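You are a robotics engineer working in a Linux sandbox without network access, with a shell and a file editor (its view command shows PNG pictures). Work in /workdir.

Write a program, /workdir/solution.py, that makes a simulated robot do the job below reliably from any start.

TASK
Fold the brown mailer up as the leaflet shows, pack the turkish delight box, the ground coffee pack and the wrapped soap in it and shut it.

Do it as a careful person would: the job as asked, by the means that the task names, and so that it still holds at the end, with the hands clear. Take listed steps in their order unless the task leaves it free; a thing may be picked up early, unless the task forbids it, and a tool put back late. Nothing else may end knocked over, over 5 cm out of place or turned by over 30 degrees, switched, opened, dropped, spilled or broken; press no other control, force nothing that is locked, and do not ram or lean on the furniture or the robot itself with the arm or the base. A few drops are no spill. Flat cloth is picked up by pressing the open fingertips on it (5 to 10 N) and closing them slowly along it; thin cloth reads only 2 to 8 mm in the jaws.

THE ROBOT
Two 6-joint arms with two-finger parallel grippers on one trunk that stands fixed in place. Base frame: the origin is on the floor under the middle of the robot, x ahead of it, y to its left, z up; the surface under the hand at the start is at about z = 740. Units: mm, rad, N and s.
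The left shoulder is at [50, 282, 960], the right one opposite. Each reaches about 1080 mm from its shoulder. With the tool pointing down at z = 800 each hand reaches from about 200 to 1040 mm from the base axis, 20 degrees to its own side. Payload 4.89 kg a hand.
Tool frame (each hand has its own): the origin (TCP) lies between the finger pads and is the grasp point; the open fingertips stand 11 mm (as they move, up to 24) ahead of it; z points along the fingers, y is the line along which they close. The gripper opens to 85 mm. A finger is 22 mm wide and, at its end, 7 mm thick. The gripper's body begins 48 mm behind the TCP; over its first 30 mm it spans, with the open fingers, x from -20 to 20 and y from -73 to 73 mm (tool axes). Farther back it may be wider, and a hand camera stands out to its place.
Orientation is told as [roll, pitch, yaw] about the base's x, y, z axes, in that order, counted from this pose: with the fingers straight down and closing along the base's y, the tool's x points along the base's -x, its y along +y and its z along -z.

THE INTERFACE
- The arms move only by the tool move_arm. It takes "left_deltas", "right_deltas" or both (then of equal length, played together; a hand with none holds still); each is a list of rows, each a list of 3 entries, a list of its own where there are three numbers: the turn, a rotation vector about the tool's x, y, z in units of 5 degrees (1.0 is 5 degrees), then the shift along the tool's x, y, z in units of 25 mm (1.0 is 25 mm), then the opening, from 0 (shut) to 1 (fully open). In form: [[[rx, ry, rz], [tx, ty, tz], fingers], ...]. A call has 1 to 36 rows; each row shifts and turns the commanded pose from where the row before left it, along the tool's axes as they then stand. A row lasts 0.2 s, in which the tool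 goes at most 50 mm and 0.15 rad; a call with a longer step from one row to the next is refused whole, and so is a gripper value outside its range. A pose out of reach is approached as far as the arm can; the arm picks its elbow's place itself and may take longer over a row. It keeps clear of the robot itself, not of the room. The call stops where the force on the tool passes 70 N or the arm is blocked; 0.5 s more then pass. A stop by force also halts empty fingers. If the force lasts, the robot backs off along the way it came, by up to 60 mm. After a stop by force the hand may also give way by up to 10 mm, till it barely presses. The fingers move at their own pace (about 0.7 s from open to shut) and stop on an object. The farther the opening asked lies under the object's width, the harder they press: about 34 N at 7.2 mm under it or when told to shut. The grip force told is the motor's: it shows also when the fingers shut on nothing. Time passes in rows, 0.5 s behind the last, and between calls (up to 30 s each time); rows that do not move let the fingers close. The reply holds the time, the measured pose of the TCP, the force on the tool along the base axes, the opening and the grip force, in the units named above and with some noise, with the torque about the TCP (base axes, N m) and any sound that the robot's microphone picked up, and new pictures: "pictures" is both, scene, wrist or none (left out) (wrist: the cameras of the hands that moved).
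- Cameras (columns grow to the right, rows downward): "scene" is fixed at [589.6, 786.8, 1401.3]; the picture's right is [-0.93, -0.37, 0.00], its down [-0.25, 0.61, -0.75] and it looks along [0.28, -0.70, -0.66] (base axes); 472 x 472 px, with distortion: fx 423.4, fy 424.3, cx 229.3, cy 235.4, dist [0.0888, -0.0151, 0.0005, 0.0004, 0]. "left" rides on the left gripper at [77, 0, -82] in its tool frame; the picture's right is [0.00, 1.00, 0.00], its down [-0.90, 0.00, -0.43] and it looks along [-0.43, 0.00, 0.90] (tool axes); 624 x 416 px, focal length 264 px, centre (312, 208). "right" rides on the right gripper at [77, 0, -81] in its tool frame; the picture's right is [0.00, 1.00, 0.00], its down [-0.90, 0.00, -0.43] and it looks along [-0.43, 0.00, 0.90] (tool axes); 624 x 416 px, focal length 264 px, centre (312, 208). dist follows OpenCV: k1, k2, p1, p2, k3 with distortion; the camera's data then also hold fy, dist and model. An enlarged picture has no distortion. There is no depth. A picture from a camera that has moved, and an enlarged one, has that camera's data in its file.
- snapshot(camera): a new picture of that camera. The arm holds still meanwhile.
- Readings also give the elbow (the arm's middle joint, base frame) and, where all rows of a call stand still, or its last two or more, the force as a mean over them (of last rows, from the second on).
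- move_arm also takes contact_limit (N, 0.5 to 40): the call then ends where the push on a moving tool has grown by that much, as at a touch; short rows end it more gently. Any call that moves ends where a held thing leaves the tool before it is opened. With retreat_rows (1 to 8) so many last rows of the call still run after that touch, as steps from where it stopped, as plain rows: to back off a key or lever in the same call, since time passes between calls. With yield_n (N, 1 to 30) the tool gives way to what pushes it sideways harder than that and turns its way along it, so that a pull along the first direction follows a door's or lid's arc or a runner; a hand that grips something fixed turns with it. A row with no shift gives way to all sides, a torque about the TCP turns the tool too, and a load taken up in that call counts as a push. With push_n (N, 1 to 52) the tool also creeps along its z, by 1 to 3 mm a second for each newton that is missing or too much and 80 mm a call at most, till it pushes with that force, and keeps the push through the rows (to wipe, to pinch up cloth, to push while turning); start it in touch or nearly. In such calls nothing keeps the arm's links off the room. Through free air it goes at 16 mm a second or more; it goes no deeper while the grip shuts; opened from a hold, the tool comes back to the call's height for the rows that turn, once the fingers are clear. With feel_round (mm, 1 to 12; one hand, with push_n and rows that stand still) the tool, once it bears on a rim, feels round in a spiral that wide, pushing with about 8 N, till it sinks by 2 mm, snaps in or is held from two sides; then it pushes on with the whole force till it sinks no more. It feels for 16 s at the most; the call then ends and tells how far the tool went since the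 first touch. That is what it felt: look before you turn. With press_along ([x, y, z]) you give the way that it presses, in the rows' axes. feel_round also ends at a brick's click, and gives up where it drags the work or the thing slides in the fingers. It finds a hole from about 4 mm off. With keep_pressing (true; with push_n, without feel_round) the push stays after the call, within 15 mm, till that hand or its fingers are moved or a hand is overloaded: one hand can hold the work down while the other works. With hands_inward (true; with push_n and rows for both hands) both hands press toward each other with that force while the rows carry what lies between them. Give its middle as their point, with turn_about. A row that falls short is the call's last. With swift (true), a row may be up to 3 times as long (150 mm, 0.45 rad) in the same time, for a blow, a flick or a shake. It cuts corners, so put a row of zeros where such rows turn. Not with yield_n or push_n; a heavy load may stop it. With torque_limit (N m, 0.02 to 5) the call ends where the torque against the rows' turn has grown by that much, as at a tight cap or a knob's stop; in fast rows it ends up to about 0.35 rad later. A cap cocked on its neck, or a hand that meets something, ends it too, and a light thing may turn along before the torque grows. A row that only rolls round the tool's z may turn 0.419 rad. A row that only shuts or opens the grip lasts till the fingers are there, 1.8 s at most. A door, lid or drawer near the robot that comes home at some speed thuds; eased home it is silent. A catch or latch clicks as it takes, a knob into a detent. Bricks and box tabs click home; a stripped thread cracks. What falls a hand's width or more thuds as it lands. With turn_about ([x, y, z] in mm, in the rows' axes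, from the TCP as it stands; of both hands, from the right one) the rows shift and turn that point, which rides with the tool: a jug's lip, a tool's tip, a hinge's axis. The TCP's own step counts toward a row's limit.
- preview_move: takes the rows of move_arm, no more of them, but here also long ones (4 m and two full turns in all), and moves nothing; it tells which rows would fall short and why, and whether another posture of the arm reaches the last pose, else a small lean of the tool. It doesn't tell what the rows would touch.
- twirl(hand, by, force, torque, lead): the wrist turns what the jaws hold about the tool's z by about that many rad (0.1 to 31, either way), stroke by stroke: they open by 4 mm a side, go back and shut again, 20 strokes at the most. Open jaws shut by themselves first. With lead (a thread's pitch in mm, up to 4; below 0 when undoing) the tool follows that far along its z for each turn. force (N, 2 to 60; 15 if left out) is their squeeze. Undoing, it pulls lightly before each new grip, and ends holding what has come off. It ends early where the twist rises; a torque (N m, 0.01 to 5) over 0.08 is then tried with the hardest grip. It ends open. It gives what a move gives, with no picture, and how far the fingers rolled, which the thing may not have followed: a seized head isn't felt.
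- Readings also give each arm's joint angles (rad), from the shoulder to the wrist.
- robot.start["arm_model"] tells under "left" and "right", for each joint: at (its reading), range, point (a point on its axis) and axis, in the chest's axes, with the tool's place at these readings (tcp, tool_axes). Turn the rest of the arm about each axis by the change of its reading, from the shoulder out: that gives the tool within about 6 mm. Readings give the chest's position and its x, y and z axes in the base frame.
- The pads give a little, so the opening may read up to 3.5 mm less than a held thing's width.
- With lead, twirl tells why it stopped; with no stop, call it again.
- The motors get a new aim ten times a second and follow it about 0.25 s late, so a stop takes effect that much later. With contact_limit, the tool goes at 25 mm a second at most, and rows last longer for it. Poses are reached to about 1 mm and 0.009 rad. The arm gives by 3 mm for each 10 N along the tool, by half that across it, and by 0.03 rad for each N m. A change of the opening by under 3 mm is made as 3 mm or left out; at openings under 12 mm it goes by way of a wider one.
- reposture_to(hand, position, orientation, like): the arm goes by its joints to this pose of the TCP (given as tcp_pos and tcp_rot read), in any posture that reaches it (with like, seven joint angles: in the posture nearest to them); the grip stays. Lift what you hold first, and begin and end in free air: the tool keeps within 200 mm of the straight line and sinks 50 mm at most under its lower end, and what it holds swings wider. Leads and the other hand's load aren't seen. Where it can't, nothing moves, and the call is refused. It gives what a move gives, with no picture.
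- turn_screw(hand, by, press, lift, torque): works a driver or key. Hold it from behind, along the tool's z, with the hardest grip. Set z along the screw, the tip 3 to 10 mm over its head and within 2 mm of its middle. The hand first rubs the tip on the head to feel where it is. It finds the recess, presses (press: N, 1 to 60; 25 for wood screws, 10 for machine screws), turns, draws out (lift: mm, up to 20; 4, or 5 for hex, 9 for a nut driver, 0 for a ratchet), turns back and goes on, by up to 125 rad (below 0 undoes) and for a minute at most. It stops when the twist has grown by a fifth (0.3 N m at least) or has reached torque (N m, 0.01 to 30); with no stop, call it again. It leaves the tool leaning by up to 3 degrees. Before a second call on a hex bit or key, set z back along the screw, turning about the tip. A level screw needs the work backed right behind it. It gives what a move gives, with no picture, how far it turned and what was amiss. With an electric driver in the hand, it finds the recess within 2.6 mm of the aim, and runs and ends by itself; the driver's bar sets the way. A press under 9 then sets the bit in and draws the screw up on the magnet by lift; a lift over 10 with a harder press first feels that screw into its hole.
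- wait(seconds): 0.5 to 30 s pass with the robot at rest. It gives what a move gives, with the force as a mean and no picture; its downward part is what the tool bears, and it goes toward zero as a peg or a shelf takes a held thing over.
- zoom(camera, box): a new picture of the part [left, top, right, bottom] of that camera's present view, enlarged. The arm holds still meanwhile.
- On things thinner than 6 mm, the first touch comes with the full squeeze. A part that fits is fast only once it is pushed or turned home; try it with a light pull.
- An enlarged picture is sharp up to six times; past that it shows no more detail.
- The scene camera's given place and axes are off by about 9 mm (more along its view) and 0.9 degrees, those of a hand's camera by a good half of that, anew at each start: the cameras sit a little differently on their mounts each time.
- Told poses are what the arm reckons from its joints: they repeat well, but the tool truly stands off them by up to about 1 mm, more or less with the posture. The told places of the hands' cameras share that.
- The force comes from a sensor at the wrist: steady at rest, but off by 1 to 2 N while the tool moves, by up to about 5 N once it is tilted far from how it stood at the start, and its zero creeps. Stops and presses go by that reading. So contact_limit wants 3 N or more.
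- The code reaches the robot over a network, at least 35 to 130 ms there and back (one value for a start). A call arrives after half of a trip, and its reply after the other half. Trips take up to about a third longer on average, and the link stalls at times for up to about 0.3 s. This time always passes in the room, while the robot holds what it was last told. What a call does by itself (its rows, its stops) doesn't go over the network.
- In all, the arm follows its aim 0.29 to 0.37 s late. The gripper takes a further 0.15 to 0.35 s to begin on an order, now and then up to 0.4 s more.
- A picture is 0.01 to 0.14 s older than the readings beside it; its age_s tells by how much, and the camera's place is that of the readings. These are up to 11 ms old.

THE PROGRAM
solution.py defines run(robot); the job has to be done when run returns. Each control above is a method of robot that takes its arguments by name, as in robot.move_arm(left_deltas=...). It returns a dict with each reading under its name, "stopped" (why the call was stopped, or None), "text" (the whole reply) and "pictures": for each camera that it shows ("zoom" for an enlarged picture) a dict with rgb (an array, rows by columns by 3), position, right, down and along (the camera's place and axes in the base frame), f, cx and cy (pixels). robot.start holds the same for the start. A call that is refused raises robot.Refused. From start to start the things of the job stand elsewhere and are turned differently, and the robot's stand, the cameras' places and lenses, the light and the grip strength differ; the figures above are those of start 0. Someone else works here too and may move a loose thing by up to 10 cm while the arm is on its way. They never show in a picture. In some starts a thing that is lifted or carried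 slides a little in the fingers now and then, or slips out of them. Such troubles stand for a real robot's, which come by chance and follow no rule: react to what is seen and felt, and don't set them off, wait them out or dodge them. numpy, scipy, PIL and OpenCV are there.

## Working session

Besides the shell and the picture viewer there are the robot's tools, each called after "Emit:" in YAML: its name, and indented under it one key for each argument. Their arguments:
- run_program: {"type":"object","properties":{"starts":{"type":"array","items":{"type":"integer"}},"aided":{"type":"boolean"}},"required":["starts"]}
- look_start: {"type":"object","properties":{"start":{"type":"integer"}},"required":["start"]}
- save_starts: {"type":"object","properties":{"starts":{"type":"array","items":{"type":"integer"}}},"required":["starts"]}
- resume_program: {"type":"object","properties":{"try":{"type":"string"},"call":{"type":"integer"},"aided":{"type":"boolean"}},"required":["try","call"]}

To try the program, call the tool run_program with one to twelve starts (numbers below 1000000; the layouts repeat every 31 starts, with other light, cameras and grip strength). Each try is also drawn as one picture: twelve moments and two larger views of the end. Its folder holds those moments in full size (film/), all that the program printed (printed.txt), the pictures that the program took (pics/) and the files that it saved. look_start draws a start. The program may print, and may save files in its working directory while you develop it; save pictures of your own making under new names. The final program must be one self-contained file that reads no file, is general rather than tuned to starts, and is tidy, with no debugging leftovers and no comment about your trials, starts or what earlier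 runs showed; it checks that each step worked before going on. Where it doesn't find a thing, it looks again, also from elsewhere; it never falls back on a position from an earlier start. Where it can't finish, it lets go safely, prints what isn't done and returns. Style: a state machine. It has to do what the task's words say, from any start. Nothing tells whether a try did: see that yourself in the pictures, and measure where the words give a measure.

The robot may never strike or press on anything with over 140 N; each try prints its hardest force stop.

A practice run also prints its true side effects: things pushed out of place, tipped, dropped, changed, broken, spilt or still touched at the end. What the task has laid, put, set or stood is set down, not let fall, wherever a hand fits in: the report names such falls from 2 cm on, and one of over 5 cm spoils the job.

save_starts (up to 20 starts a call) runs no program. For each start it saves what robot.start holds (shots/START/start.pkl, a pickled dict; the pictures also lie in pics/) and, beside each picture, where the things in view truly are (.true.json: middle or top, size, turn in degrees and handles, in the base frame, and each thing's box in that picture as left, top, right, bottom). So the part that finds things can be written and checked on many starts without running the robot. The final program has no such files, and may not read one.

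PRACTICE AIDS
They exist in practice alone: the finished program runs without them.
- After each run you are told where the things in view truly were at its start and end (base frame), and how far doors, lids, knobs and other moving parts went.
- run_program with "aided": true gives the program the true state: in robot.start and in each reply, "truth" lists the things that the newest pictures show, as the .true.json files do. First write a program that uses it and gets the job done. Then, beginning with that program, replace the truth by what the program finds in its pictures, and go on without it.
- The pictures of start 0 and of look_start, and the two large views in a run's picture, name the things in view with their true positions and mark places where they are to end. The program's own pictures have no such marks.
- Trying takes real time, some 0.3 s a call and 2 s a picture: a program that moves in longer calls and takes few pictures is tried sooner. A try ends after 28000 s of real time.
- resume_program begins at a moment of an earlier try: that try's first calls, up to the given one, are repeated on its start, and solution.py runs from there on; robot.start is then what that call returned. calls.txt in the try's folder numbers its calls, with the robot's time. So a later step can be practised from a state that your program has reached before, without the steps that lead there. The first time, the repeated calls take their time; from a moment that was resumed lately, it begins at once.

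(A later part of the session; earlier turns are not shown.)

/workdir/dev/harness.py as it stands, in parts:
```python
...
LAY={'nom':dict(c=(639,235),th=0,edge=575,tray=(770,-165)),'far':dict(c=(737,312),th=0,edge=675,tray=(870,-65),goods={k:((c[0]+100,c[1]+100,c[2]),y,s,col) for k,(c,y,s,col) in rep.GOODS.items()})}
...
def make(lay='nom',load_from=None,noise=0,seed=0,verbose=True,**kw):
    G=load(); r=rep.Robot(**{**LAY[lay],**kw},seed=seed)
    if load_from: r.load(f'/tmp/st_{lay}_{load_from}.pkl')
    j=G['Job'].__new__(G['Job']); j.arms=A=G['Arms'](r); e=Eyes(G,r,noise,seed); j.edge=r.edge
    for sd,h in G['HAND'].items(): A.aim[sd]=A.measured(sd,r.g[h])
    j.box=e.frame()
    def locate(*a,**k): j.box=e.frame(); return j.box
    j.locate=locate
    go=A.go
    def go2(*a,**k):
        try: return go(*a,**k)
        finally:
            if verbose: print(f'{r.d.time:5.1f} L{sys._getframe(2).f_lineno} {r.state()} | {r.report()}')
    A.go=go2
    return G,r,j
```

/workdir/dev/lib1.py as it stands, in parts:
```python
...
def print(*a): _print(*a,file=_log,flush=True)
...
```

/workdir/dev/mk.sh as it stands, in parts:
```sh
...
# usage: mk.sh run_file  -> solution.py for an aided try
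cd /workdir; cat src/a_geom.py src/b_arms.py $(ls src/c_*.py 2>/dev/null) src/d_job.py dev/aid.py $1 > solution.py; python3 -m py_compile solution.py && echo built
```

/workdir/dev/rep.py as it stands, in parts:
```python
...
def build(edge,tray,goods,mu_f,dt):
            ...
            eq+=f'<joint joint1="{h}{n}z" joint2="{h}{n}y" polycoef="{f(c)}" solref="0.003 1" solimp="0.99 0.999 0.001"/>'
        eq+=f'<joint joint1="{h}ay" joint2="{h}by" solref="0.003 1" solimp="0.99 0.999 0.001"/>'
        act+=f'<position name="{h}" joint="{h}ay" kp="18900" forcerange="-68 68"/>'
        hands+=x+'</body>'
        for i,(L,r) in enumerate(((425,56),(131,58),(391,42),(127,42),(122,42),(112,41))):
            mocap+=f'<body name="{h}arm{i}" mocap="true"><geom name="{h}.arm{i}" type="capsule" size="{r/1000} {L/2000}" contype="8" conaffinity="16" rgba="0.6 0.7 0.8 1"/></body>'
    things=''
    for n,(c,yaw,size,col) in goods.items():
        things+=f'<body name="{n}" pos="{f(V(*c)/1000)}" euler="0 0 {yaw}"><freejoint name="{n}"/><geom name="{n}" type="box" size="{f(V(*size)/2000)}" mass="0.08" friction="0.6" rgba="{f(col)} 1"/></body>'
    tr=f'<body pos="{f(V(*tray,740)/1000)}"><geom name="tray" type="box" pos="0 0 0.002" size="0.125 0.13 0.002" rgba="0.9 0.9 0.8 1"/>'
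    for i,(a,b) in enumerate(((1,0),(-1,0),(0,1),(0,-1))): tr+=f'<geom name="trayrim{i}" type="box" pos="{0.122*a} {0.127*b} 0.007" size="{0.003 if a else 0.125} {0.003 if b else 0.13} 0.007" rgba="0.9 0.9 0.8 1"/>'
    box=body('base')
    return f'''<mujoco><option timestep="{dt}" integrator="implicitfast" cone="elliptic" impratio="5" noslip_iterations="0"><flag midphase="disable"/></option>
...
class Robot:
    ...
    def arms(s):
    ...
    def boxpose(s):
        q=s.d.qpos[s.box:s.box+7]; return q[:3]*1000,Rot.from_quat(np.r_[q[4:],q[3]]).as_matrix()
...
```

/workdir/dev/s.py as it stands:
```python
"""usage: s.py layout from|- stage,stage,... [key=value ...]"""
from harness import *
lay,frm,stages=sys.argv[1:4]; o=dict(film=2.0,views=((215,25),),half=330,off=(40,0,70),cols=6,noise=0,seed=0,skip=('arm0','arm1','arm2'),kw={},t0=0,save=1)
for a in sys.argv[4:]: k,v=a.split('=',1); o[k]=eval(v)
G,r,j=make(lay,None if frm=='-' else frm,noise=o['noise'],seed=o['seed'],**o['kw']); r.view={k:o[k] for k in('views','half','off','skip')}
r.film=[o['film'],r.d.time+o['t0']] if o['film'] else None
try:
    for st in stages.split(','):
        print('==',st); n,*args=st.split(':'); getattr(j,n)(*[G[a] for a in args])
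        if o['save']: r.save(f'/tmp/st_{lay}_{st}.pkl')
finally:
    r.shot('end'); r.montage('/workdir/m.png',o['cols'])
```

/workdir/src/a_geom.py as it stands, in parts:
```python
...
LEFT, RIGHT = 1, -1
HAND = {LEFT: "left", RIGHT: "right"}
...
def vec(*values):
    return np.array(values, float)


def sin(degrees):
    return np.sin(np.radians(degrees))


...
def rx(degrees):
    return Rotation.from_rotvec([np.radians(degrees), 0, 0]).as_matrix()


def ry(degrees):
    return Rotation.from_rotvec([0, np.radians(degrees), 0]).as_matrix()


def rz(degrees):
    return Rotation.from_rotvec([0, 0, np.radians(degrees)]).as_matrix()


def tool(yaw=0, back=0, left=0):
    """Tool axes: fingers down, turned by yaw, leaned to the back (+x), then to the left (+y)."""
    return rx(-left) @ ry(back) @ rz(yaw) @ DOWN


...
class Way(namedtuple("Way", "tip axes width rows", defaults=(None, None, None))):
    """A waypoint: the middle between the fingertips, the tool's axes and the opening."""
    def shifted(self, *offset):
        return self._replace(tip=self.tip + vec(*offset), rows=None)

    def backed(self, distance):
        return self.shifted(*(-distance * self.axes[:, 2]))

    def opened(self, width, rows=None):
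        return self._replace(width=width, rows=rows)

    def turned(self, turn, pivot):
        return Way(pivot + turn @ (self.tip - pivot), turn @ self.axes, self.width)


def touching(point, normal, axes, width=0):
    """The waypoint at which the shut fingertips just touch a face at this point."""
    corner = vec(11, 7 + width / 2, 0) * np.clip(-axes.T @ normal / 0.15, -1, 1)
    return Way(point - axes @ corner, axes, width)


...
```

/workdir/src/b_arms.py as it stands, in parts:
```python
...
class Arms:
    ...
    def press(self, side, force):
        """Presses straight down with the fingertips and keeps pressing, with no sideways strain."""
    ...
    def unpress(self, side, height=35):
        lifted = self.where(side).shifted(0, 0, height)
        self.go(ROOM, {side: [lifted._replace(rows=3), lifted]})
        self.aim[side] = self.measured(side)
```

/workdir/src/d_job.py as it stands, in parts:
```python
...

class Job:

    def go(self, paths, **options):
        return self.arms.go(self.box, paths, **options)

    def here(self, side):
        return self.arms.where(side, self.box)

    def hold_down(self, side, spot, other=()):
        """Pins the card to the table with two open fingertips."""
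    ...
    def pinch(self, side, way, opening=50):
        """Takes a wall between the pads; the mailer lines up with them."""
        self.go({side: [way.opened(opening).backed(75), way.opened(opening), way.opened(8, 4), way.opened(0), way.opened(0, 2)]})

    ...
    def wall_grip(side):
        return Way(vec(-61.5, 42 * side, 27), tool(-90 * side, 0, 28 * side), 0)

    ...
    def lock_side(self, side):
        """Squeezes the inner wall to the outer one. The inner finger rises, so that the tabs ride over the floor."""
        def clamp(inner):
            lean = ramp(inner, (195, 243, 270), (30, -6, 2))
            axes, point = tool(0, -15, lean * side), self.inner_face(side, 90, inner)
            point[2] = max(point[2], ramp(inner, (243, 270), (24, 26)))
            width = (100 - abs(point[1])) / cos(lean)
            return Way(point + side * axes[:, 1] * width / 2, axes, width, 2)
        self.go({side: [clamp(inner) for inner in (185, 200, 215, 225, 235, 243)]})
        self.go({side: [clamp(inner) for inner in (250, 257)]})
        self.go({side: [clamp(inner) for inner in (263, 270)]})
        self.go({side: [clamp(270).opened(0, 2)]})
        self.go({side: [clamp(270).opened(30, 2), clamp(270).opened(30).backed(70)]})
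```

View /workdir/m.png

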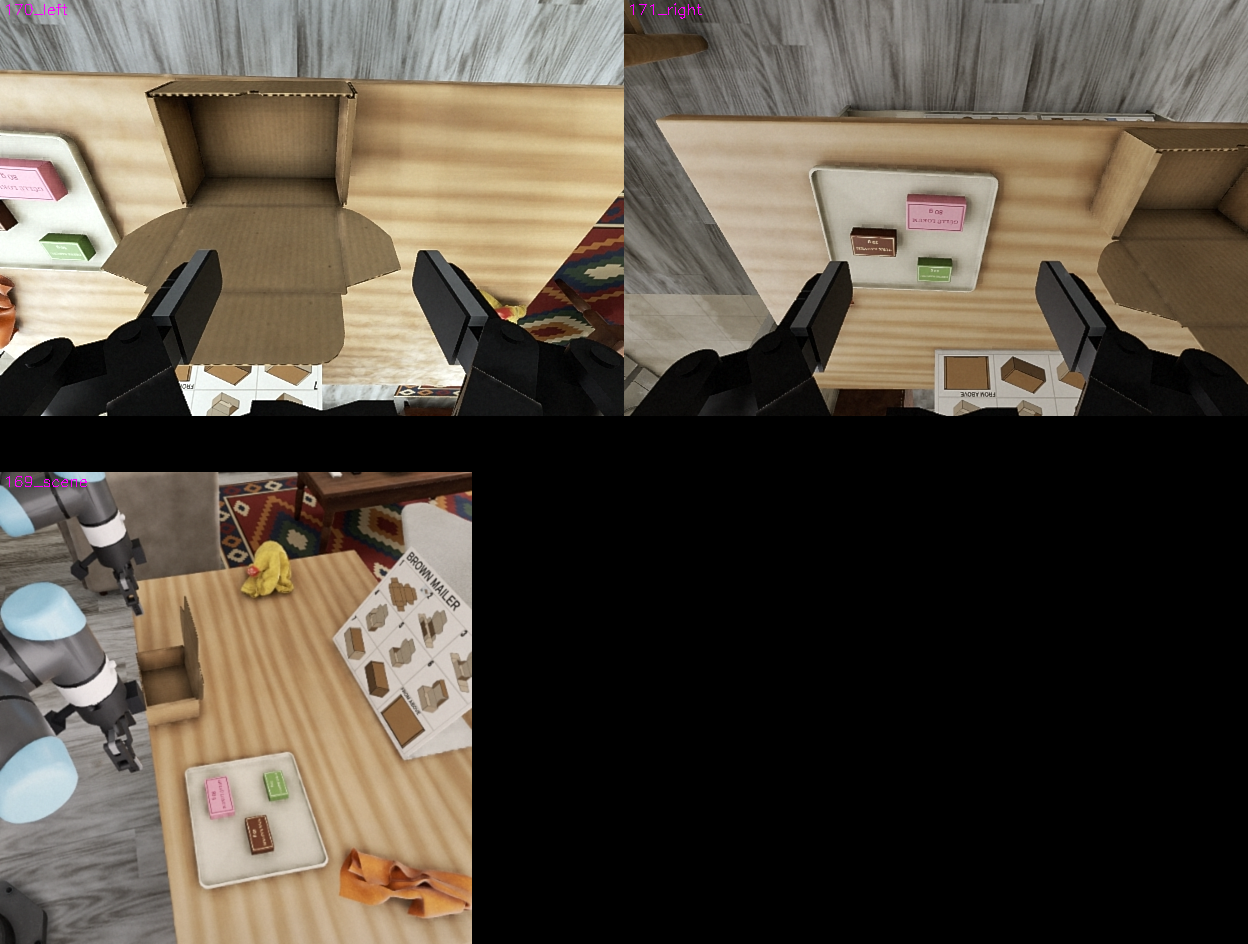

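```bash
cd /workdir
python3 - <<'EOF'
s=open('src/d_job.py').read()
s=s.replace("self.go({side: [clamp(270).opened(30, 2), clamp(270).opened(30).backed(70)]})\n","""self.go({side: [clamp(270).opened(30, 2), clamp(270).opened(30).backed(60)]})
        top = touching(vec(0, 94 * side, 66), vec(0, 0, 1), tool(0, -15))
        self.go({side: [top.shifted(0, 0, 12)._replace(rows=3), top, top.shifted(0, 0, -6)._replace(rows=3), top.shifted(0, 0, -6)._replace(rows=3)]})
        self.go({side: [top.shifted(0, 0, 25), top.shifted(-40, 90 * side, 70)]})
""")
s+='''
    def pack(self, good):
        lying = self.find_good(good)
        grip = Way(vec(0, 0, 8), tool(0, -15), good.span - 4)
        ready = grip.opened(min(85, good.span + 22)).shifted(0, 0, 4)
        beside = Way(vec(-15, -215, 105), grip.axes, ready.width)
        self.go({RIGHT: [beside]})
        self.arms.go(lying, {RIGHT: [ready.shifted(0, 0, 60), ready.shifted(0, 0, 15), ready._replace(rows=2), ready.opened(grip.width, 2), ready.opened(grip.width, 2)]})
        self.arms.go(lying, {RIGHT: [ready.opened(grip.width).shifted(0, 0, 35)]})
        edge = vec(good.x, good.y - np.sign(good.y) * good.span / 2, 3)
        laid = grip.shifted(good.x, good.y, 3).turned(rx(good.tilt), edge)
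        self.go({RIGHT: [beside.opened(grip.width), laid.shifted(-12, -12 * np.sign(good.y), 85), laid.shifted(0, -3 * np.sign(good.y), 30), laid.shifted(0, 0, 8)]})
        self.go({RIGHT: [laid.shifted(0, 0, -1)._replace(rows=3)]})
        free = laid.opened(good.span + 7)
        self.go({RIGHT: [free._replace(rows=4), free._replace(rows=2), free.backed(30), free.backed(90)]})

    def crease_tuck(self):
        def swing(angle):
            grip = Way(TUCK_HINGE + vec(0, -58, 24), tool(-90, 0, -60), 0)
            return grip.turned(ry(-angle), TUCK_HINGE).turned(ry(3), LID_HINGE)
        self.go({RIGHT: [Way(vec(0, -170, 270), tool(-45, 0, -30), 50)]})
        self.pinch(RIGHT, swing(0))
        self.go({RIGHT: [swing(angle) for angle in [*range(8, 121, 8), *range(112, 63, -8)]]})
        self.go({RIGHT: [swing(64).opened(36, 2), swing(64).opened(36).backed(70)]})

    def enter_wings(self):
        def swing(side, wing, lid):
            grip = Way(LID_HINGE + vec(0, 122 * side, 70), tool(-90 * side, 0, 30 * side), 0)
            return grip.turned(rz(wing * side), LID_HINGE + vec(0, 87.3 * side, 0)).turned(ry(-lid), LID_HINGE)

        def both(ways):
            self.go({side: ways(side) for side in HAND})
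        both(lambda side: [Way(vec(20, 190 * side, 230), tool(-45 * side, 0, 20 * side), 50)])
        both(lambda side: [swing(side, 0, -3).opened(50).backed(75), swing(side, 0, -3).opened(50), swing(side, 0, -3).opened(8, 4), swing(side, 0, -3).opened(0, 3)])
        both(lambda side: [swing(side, angle, -3) for angle in range(0, 97, 8)])
        both(lambda side: [swing(side, 96, angle) for angle in range(0, 43, 6)])
        both(lambda side: [swing(side, 88, 42), swing(side, 88, 42).opened(24, 2), swing(side, 88, 42).opened(24).backed(55)])
        both(lambda side: [Way(vec(-60, 170 * side, 170), tool(0, -30, 15 * side), 24)])

    def shut_lid(self):
        def straddle(lid, tuck, clear=0):
            """One fingertip on the lid, the other on the tuck flap."""
            corner = LID_HINGE + ry(-lid) @ vec(1.5, 0, 118.9 + 1.5 * np.tan(np.radians(tuck / 2)))
            front = corner + ry(-lid - tuck) @ vec(0, 0, 30)
            back = front + vec((corner[0] - front[0]) + (corner[2] - front[2]) * np.tan(np.radians(lid)), 0, 0)
            front = front - vec(clear, 0, 0)
            return Way((front + back) / 2, tool(90), back[0] - front[0])
        top = touching(vec(0, 101, 65), vec(0, 0, 1), tool(0, 0, 25))
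        self.go({LEFT: [top.shifted(0, 50, 50), top.shifted(0, 0, 8), top._replace(rows=2)]})
        self.arms.press(LEFT, 20)
        first = straddle(45, 60).opened(85)
        self.go({RIGHT: [first.shifted(0, -90, 90), first.shifted(45, 0, 60), first.shifted(40, 0, 15)]})
        self.go({RIGHT: [first.shifted(-15, 0, 5), straddle(48, 62)]}, step=15)
        self.go({RIGHT: [straddle(50, 75), straddle(52, 90), straddle(54, 102), straddle(56, 110)]}, step=8)
        self.go({RIGHT: [straddle(60, 110), straddle(64, 108), straddle(68, 106)]}, step=5)
        end = straddle(68, 106, 14)
        self.go({RIGHT: [end._replace(rows=2), end._replace(tip=vec(*end.tip[:2], 62))]}, step=6)
        self.go({RIGHT: [end.shifted(0, 0, 60)]})
        self.arms.unpress(LEFT)
'''
s=s.replace("class Job:\n",'''Good = namedtuple("Good", "name span x y tilt")
DELIGHT = Good("turkish delight box", 52, 4, 50, 15)
COFFEE = Good("ground coffee pack", 70, 28, -30, -8)
SOAP = Good("wrapped soap", 60, -22, -30, -5)
LID_HINGE = vec(63, 0, 64.5)
TUCK_HINGE = LID_HINGE + vec(0, 0, 118.9)


class Job:
''')
s+='''
    def bring_box(self):
        self.box = self.packing_spot()
        self.go({RIGHT: [self.wall_grip(RIGHT)]}, step=20)
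'''
open('src/d_job.py','w').write(s)
s=open('dev/harness.py').read()
s=s.replace("    j.locate=locate\n","""    j.locate=locate
    def find_good(g):
        n=[k for k in r.goods if k in g.name][0]; a=r.m.joint(n).qposadr[0]; q=r.d.qpos[a:a+7]; yaw=np.degrees(2*np.arctan2(q[6],q[3]))+(0 if n=='delight' else 90)
        er=e.rng.normal(0,1,3)*noise
        return G['Frame'](q[0]*1000+er[0],q[1]*1000+er[1],(yaw+70)%180-70+er[2])
    j.find_good=find_good; j.packing_spot=lambda:G['Frame'](r.edge+72,LAY[lay]['tray'][1]+130+130,0)
    def goods():
        p,R=r.boxpose(); out=[]
        for n in r.goods:
            a=r.m.joint(n).qposadr[0]; q=r.d.qpos[a:a+7]; out.append(f"{n}{R.T@(q[:3]*1000-p)} {np.degrees(2*np.arctan2(q[6],q[3])):.0f}")
        print(*out)
    j.goods=goods
""")
open('dev/harness.py','w').write(s)
s=open('dev/rep.py').read()
s=s.replace('mass="0.08" friction="0.6"','mass="{dict(delight=0.08,coffee=0.025,soap=0.05)[n]}" friction="0.6"')
open('dev/rep.py','w').write(s)
EOF
cd dev; python3 s.py far take_front_wall:RIGHT roll_side:LEFT,lock_side:LEFT,bring_box,let_go:RIGHT,locate,pack:DELIGHT,locate,pack:COFFEE,locate,pack:SOAP,goods film=2.0 t0=14 half=260 | cut -c1-400 | sed 's/LFE=90 LBE=90 LOW=90//; s/RFE=90 RBE=90 ROW=90//; s/.WT=.. .IW=..//g' | tail -42
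```

```text
112.1 L146 (741.3,315.8,22.9) th2.1 tilt13 FW=90 BW=90 LID=3 LFE=86 LBE=85   RLW=9 | r.pada/FW:34 r.padb/FW:34
112.8 L147 (741.2,313.6,20.8) th2.0 tilt12 FW=90 BW=90 LID=3 LFE=86 LBE=85 LOW=4   RLW=9 | r.pada/FW:35 r.padb/FW:34 l.follb/LIW:12
113.5 L148 (741.2,318.9,0.1) th2.0 tilt0 FW=90 BW=90 LID=3 LFE=86 LBE=85 LOW=25 LWT=5 LIW=5   RLW=9 | r.pada/FW:34 r.padb/FW:34 l.follb/LIW:4 l.carrierb/LIW:1
116.2 L149 (741.2,318.7,-0.0) th1.9 tilt0 FW=90 BW=90 LID=2    RLW=9 | r.pada/FW:35 r.padb/FW:34 l.carrierb/LIW:15 l.padb/LIW:5 l.pada/LOW:3
== lock_side:LEFT
118.9 L160 (741.3,317.7,-0.0) th1.8 tilt0 FW=90 BW=90 LID=2  LWT=106 LIW=49   RLW=9 | r.pada/FW:35 r.padb/FW:34 l.padb/LIW:2 l.pada/LOW:9
120.0 L161 (741.3,318.5,-0.0) th1.9 tilt0 FW=90 BW=90 LID=3     RLW=9 | r.pada/FW:35 r.padb/FW:34 l.pada/LOW:17 l.padb/LIW:12
121.1 L162 (741.4,319.2,-0.0) th2.0 tilt0 FW=90 BW=90 LID=3  5   RLW=9 | r.pada/FW:34 r.padb/FW:35 l.pada/LOW:13 l.padb/LIW:19
121.8 L163 (741.4,319.0,0.6) th2.0 tilt0 FW=90 BW=90 LID=3  8   RLW=9 | r.pada/FW:34 r.padb/FW:35 l.pada/LOW:33 l.padb/LIW:37
122.9 L164 (741.3,318.9,-0.0) th2.0 tilt0 FW=90 BW=90 LID=3     RLW=9 | r.pada/FW:34 r.padb/FW:35 l.pada/LOW:13 l.padb/LIW:15
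125.2 L166 (741.3,318.9,0.0) th2.0 tilt0 FW=90 BW=90 LID=3     RLW=9 | r.pada/FW:34 r.padb/FW:34 l.padb/LWT:7 l.pada/LWT:15
126.3 L167 (741.3,318.9,-0.0) th2.0 tilt0 FW=90 BW=90 LID=3     RLW=9 | r.pada/FW:34 r.padb/FW:34
== bring_box
128.0 L230 (747.0,194.8,-0.0) th0.0 tilt0 FW=90 BW=90 LID=2     RLW=9 | r.pada/FW:34 r.padb/FW:35
== let_go:RIGHT
129.7 L107 (747.0,194.8,-0.0) th0.0 tilt0 FW=90 BW=90 LID=2     RLW=9 | 
== locate
== pack:DELIGHT
132.4 L174 (747.0,194.8,-0.0) th0.0 tilt0 FW=90 BW=90 LID=3     RLW=9 | 
136.7 L9 (747.0,194.8,-0.0) th0.0 tilt0 FW=90 BW=90 LID=3     RLW=9 | r.pada/delight:19 r.padb/delight:19
137.2 L9 (747.0,194.8,-0.0) th0.0 tilt0 FW=90 BW=90 LID=3     RLW=9 | r.pada/delight:19 r.padb/delight:19
141.7 L179 (747.0,194.8,-0.0) th0.0 tilt0 FW=91 BW=90 LID=3     RLW=9 | r.pada/delight:19 r.padb/delight:19
142.6 L180 (747.0,194.8,-0.0) th0.0 tilt0 FW=91 BW=90 LID=3     RLW=9 | r.pada/delight:19 r.padb/delight:19
144.7 L182 (747.0,194.8,-0.0) th0.0 tilt0 FW=91 BW=90 LID=3     RLW=9 | r.pada/delight:6 r.padb/delight:6
== locate
== pack:COFFEE
146.2 L174 (747.0,194.8,-0.0) th0.0 tilt0 FW=91 BW=90 LID=3     RLW=9 | 
148.9 L9 (747.0,194.8,-0.0) th0.0 tilt0 FW=91 BW=90 LID=3     RLW=9 | r.pada/coffee:18 r.padb/coffee:18
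149.4 L9 (747.0,194.8,-0.0) th0.0 tilt0 FW=91 BW=90 LID=3     RLW=9 | r.pada/coffee:19 r.padb/coffee:18
152.3 L179 (747.0,194.8,-0.0) th0.0 tilt0 FW=91 BW=90     RLW=9 | r.pada/coffee:19 r.padb/coffee:18
153.2 L180 (747.0,194.8,-0.0) th0.0 tilt0 FW=91 BW=90 LID=2     RLW=9 | r.pada/coffee:18 r.padb/coffee:18
155.3 L182 (747.0,194.8,-0.0) th0.0 tilt0 FW=91 BW=90 LID=2     RLW=9 | r.pada/coffee:6 r.padb/coffee:6 r.pack/LID:0
== locate
== pack:SOAP
156.6 L174 (747.0,194.8,-0.0) th0.0 tilt0 FW=91 BW=90 LID=2     RLW=9 | 
159.5 L9 (757.1,190.8,-0.0) th6.4 tilt0 FW=91 BW=90 LID=2     RLW=8 | r.folla/RLW:0 r.pada/soap:19 r.padb/soap:19
160.0 L9 (757.1,190.8,-0.0) th6.4 tilt0 FW=91 BW=90 LID=2     RLW=8 | r.pada/soap:19 r.padb/soap:19
162.9 L179 (756.8,190.7,0.0) th6.4 tilt0 FW=88 BW=90 LID=2     RLW=9 | r.pada/soap:20 r.padb/soap:20 r.linkb/FW:41 r.follb/FW:5
163.8 L180 (756.8,190.7,0.0) th6.4 tilt0 FW=89 BW=90 LID=2     RLW=9 | r.linkb/FW:44 r.follb/FW:3 r.pada/soap:20 r.padb/soap:19 r.linka/FW:2
165.9 L182 (756.1,190.6,-0.0) th6.1 tilt0 FW=86 BW=90 LID=3     RLW=9 | r.linka/FW:3 r.linkb/FW:44 r.follb/FW:9 r.pada/soap:7 r.padb/soap:6
== goods
delight[ 3.2 50.3 12.5] -173 coffee[ 26.9 -28.5  11.5] -84 soap[-35.5 -22.2  11.5] -91
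```

View /workdir/m.png

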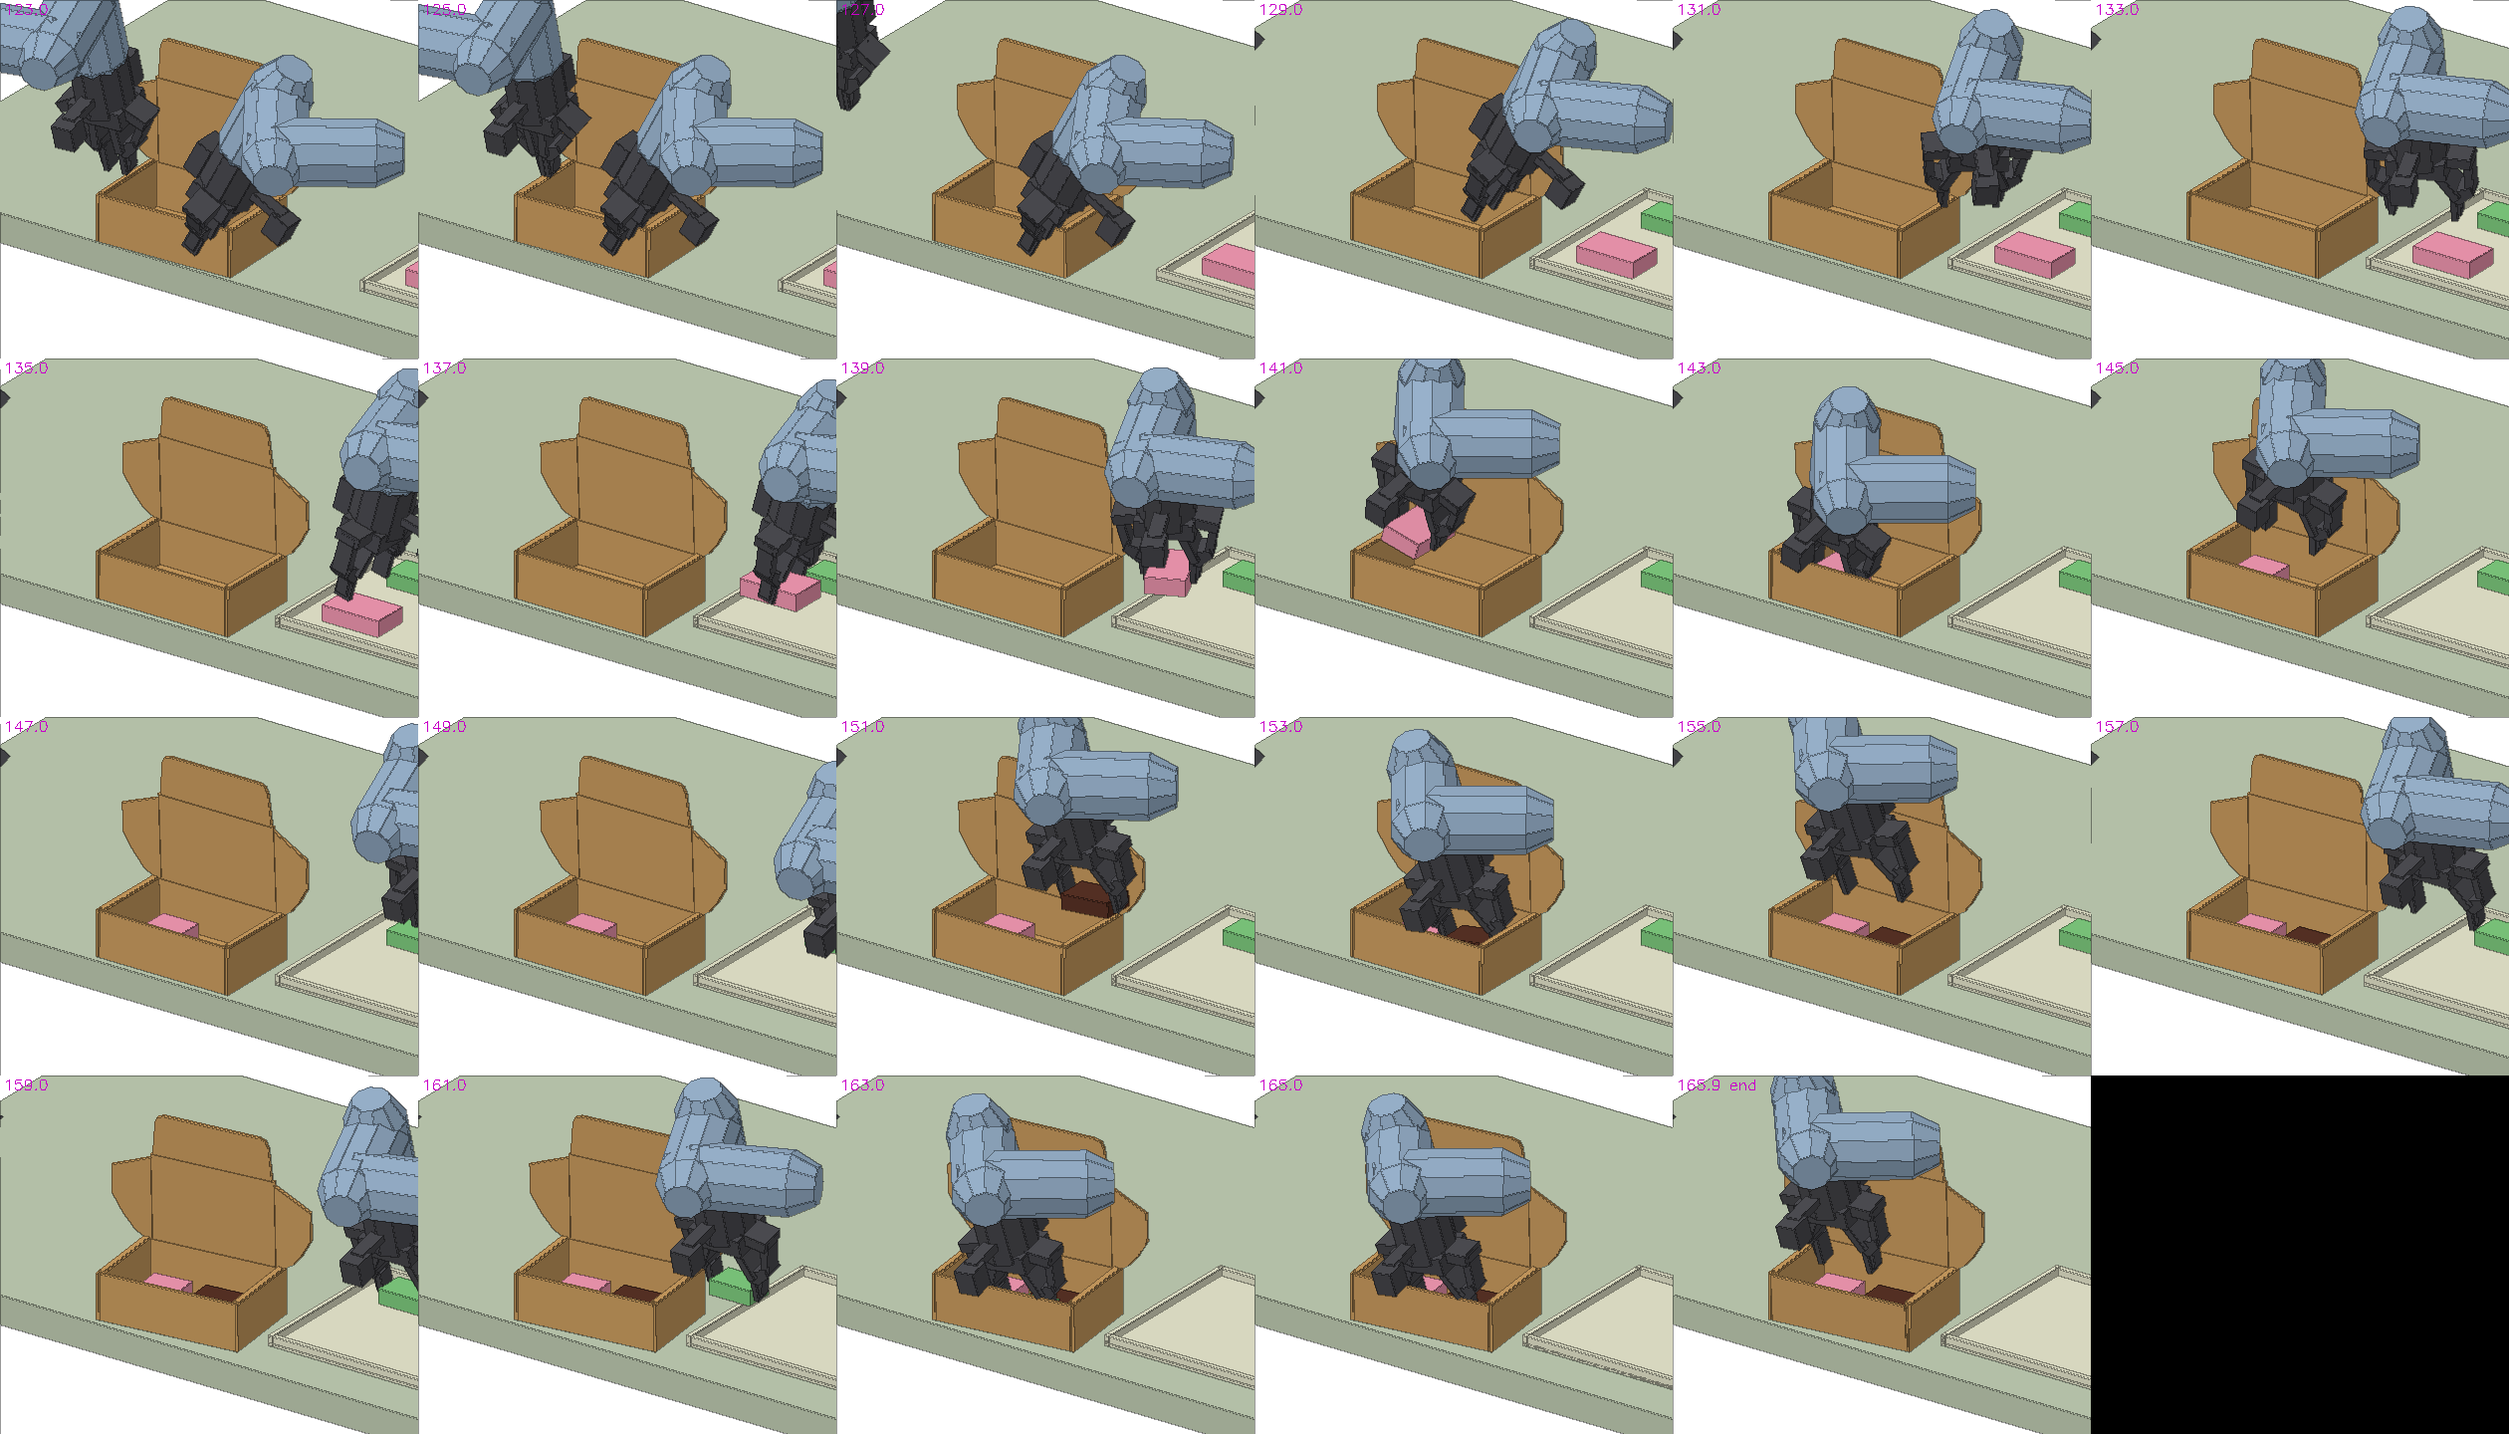

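```bash
cd /workdir; python3 - <<'EOF'
s=open('src/d_job.py').read()
s=s.replace('''Good = namedtuple("Good", "name span x y tilt")
DELIGHT = Good("turkish delight box", 52, 4, 50, 15)
COFFEE = Good("ground coffee pack", 70, 28, -30, -8)
SOAP = Good("wrapped soap", 60, -22, -30, -5)''','''Good = namedtuple("Good", "name depth span height x y roll pitch")
DELIGHT = Good("turkish delight box", 85, 52, 22, 4, 50, 15, 0)
COFFEE = Good("ground coffee pack", 45, 70, 20, 28, -30, -8, -3)
SOAP = Good("wrapped soap", 42, 60, 20, -21, -29, -5, 7)''')
s=s.replace('''        edge = vec(good.x, good.y - np.sign(good.y) * good.span / 2, 3)
        laid = grip.shifted(good.x, good.y, 3).turned(rx(good.tilt), edge)
''','''        corner = (abs(sin(good.roll)) * good.span + abs(sin(good.pitch)) * good.depth) / 2
        laid = grip.turned(rx(good.roll) @ ry(good.pitch), vec(0, 0, 0)).shifted(good.x, good.y, 3 + corner)
''').replace("vec(-15, -215, 105)","vec(-15, -245, 105)")
open('src/d_job.py','w').write(s)
s=open('dev/harness.py').read()
s=s.replace("+130+130,0)","+130+165,0)")
open('dev/harness.py','w').write(s)
EOF
cd dev; F="sed s/LFE=90.LBE=90.LOW=90//;s/RFE=90.RBE=90.ROW=90//;s/.WT=...IW=..//g"; python3 s.py far lock_side:LEFT bring_box,let_go:RIGHT,locate,pack:DELIGHT,locate,pack:COFFEE,locate,pack:SOAP,goods film=0 | cut -c1-400 | sed 's/LFE=90 LBE=90 LOW=90//; s/RFE=90 RBE=90 ROW=90//; s/.WT=.. .IW=..//g' | tail -24; python3 s.py far goods take_front_wall:LEFT,crease_tuck,let_go:LEFT,locate,enter_wings,locate,shut_lid film=2.0 half=260 off="(20,0,110)" | cut -c1-400 | sed 's/LFE=90 LBE=90 LOW=90//; s/RFE=90 RBE=90 ROW=90//; s/.WT=.. .IW=..//g'
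```

```text
132.0 L174 (746.9,229.7,-0.0) th0.0 tilt0 FW=90 BW=90 LID=3     RLW=9 | 
136.3 L9 (746.9,229.7,-0.0) th0.0 tilt0 FW=90 BW=90 LID=3     RLW=9 | r.pada/delight:19 r.padb/delight:19
136.8 L9 (746.9,229.7,-0.0) th0.0 tilt0 FW=90 BW=90 LID=3     RLW=9 | r.pada/delight:19 r.padb/delight:19
141.5 L179 (746.9,229.7,-0.0) th0.0 tilt0 FW=91 BW=90 LID=3     RLW=9 | r.pada/delight:19 r.padb/delight:19
142.4 L180 (746.9,229.7,-0.0) th0.0 tilt0 FW=91 BW=90 LID=3     RLW=9 | r.pada/delight:19 r.padb/delight:19
144.5 L182 (746.9,229.7,-0.0) th0.0 tilt0 FW=91 BW=90 LID=3     RLW=9 | r.pada/delight:6 r.padb/delight:6
== locate
== pack:COFFEE
146.2 L174 (746.9,229.7,-0.0) th0.0 tilt0 FW=91 BW=90 LID=3     RLW=9 | 
149.1 L9 (746.9,229.7,-0.0) th0.0 tilt0 FW=91 BW=90 LID=3     RLW=9 | r.pada/coffee:18 r.padb/coffee:18
149.6 L9 (746.9,229.7,-0.0) th0.0 tilt0 FW=91 BW=90 LID=3     RLW=9 | r.pada/coffee:19 r.padb/coffee:18
152.7 L179 (746.9,229.7,-0.0) th0.0 tilt0 FW=91 BW=90 LID=3     RLW=9 | r.pada/coffee:19 r.padb/coffee:19 right REACH:0.99
153.6 L180 (746.9,229.7,-0.0) th0.0 tilt0 FW=91 BW=90 LID=3     RLW=9 | right REACH:0.99 r.pada/coffee:18 r.padb/coffee:18
155.7 L182 (746.9,229.7,-0.0) th0.0 tilt0 FW=91 BW=90 LID=3     RLW=9 | right REACH:0.99 r.pada/coffee:6 r.padb/coffee:6 r.follb/RIW:0
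== locate
== pack:SOAP
157.2 L174 (746.9,229.7,-0.0) th0.0 tilt0 FW=91 BW=90 LID=3     RLW=9 | 
160.1 L9 (746.9,229.7,-0.0) th0.0 tilt0 FW=91 BW=90 LID=3     RLW=9 | r.pada/soap:19 r.padb/soap:19
160.6 L9 (746.9,229.7,-0.0) th0.0 tilt0 FW=91 BW=90 LID=3     RLW=9 | r.pada/soap:19 r.padb/soap:19
163.7 L179 (746.9,229.7,-0.0) th0.0 tilt0 FW=91 BW=90 LID=3     RLW=9 | r.pada/soap:19 r.padb/soap:19
164.6 L180 (746.9,229.7,-0.0) th0.0 tilt0 FW=91 BW=90 LID=3     RLW=9 | r.pada/soap:19 r.padb/soap:19
166.7 L182 (746.9,229.7,-0.0) th0.0 tilt0 FW=91 BW=90 LID=3     RLW=9 | r.pada/soap:6 r.padb/soap:6
== goods
delight[ 3.5 49.5 12.5] -180 coffee[ 27.5 -28.9  11.5] -90 soap[-20.6 -27.9  11.5] -90
== take_front_wall:LEFT
169.9 L28 (746.9,229.7,-0.0) th0.0 tilt0 FW=91 BW=90 LID=3     RLW=9 | l.pack/r.coupa:60 FORCE STOP:70Traceback (most recent call last):
  File "/workdir/dev/s.py", line 9, in <module>
    print('==',st); n,*args=st.split(':'); getattr(j,n)(*[G[a] for a in args])
                                           ~~~~~~~~~~~~^^^^^^^^^^^^^^^^^^^^^^^
  File "d_job", line 103, in take_front_wall
  File "d_job", line 28, in pinch
  File "d_job", line 15, in go
  File "/workdir/dev/harness.py", line 36, in go2
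    try: return go(*a,**k)
                ~~^^^^^^^^
  File "b_arms", line 87, in go
Trouble: force
```

View /workdir/m.png

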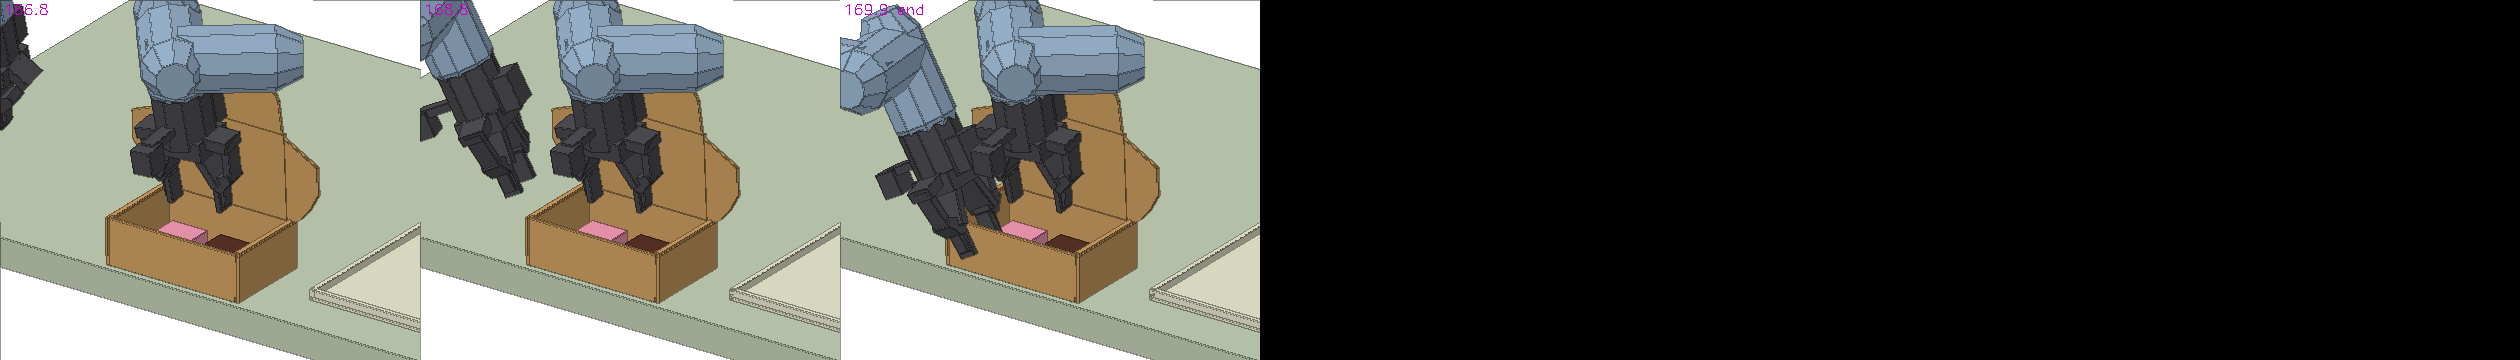

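```bash
cd /workdir/dev; cat > f.sh <<'EOF'
#!/bin/bash
python3 s.py "$@" 2>&1 | sed 's/LFE=[89][0-9] LBE=[89][0-9] LOW=90//; s/RFE=[89][0-9] RBE=[89][0-9] ROW=90//; s/.WT=[0-9]* .IW=[0-9]*//g; s/  */ /g; s/ tilt0//' | cut -c1-330
EOF
chmod +x f.sh; ./f.sh far goods crease_tuck,locate,enter_wings,locate,shut_lid film=2.0 half=260 off="(20,0,110)"
```

```text
== crease_tuck
168.7 L188 (746.9,229.7,-0.0) th0.0 FW=91 BW=90 LID=3 RLW=9 | 
172.2 L28 (750.2,229.8,0.0) th0.0 FW=91 BW=88 RLW=9 | r.padb/TF:41 r.pada/TF:40
176.9 L190 (777.7,230.6,0.9) th-0.4 tilt1 FW=92 BW=91 LID=8 TF=51 RLW=5 | r.pada/TF:40 r.padb/TF:40 right ARM LOW:73
178.0 L191 (777.7,230.5,-0.0) th-0.4 FW=92 BW=91 LID=3 TF=52 RLW=7 | r.pada/TF:0
== locate
== enter_wings
181.1 L199 (777.7,230.5,-0.0) th-0.4 FW=92 BW=91 LID=3 TF=52 RLW=8 | 
184.4 L199 (777.5,230.7,0.0) th-0.3 FW=92 BW=88 TF=49 LFE=90 LBE=90 LOW=89 | r.pada/RLW:41 l.padb/LLW:43 l.pada/LLW:42 r.padb/RLW:44
187.3 L199 (776.2,230.3,-0.0) th-0.2 FW=92 BW=87 TF=50 LLW=96 RLW=96 | l.pada/LLW:45 l.padb/LLW:52 r.pada/RLW:51 r.padb/RLW:59
189.2 L199 (781.3,230.5,-0.0) th-0.3 FW=92 BW=92 LID=40 TF=50 LLW=96 RLW=96 | l.pada/LLW:36 l.padb/LLW:36 r.pada/RLW:36 r.padb/RLW:37
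190.5 L199 (781.4,230.5,-0.0) th-0.3 FW=92 BW=92 LID=27 TF=50 LLW=87 RLW=87 | l.pada/LLW:33 l.padb/LLW:37 r.pada/RLW:39 r.padb/RLW:35
192.0 L199 (781.4,230.5,-0.0) th-0.3 FW=92 BW=92 LID=26 TF=50 LLW=87 RLW=87 | 
== locate
== shut_lid
193.9 L216 (783.3,220.7,-0.0) th-1.8 FW=92 BW=91 LID=29 TF=50 LLW=87 RLW=87 | l.drvb/LID:13 l.coupb/LLW:2
195.4 L217 (783.6,220.7,-0.0) th-2.0 FW=92 BW=88 LID=34 TF=50 LLW=87 RLW=87 | l.drvb/LLW:12 l.padb/LWT:17
196.5 L217 (783.6,220.5,-0.0) th-2.0 FW=92 BW=89 LID=28 TF=50 LLW=87 RLW=87 | l.padb/LWT:18 l.drvb/LLW:1 l.padb/LOW:19
200.4 L219 (784.1,218.6,-0.0) th-2.4 FW=92 BW=89 LID=28 TF=81 LLW=87 RLW=87 | l.padb/LOW:19 l.drvb/LLW:7 right REACH:1.11 r.pada/TF:2
201.9 L220 (780.5,218.9,1.8) th-1.0 tilt2 FW=92 BW=91 LID=39 TF=57 LLW=88 RLW=88 | right REACH:1.09 r.pada/TF:32 l.drvb/LLW:1 r.padb/LID:32
203.4 L221 (825.6,218.1,-0.0) th-0.6 FW=92 BW=87 LID=73 TF=46 LLW=89 RLW=89 | right REACH:1.06 r.padb/LID:33 r.pada/TF:37
204.9 L222 (825.6,218.1,-0.0) th-0.6 FW=92 BW=90 LID=74 TF=47 LLW=89 RLW=89 | right REACH:1.06 r.padb/LID:17
206.3 L224 (823.3,218.1,-0.0) th-0.7 FW=92 BW=92 LID=73 TF=47 LLW=89 RLW=89 | right REACH:1.05 r.padb/LID:71 FORCE STOP:70
Traceback (most recent call last):
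 File "/workdir/dev/s.py", line 9, in <module>
 print('==',st); n,*args=st.split(':'); getattr(j,n)(*[G[a] for a in args])
 ~~~~~~~~~~~~^^^^^^^^^^^^^^^^^^^^^^^
 File "d_job", line 224, in shut_lid
 File "d_job", line 15, in go
 File "/workdir/dev/harness.py", line 36, in go2
 try: return go(*a,**k)
 ~~^^^^^^^^
 File "b_arms", line 87, in go
Trouble: force
```

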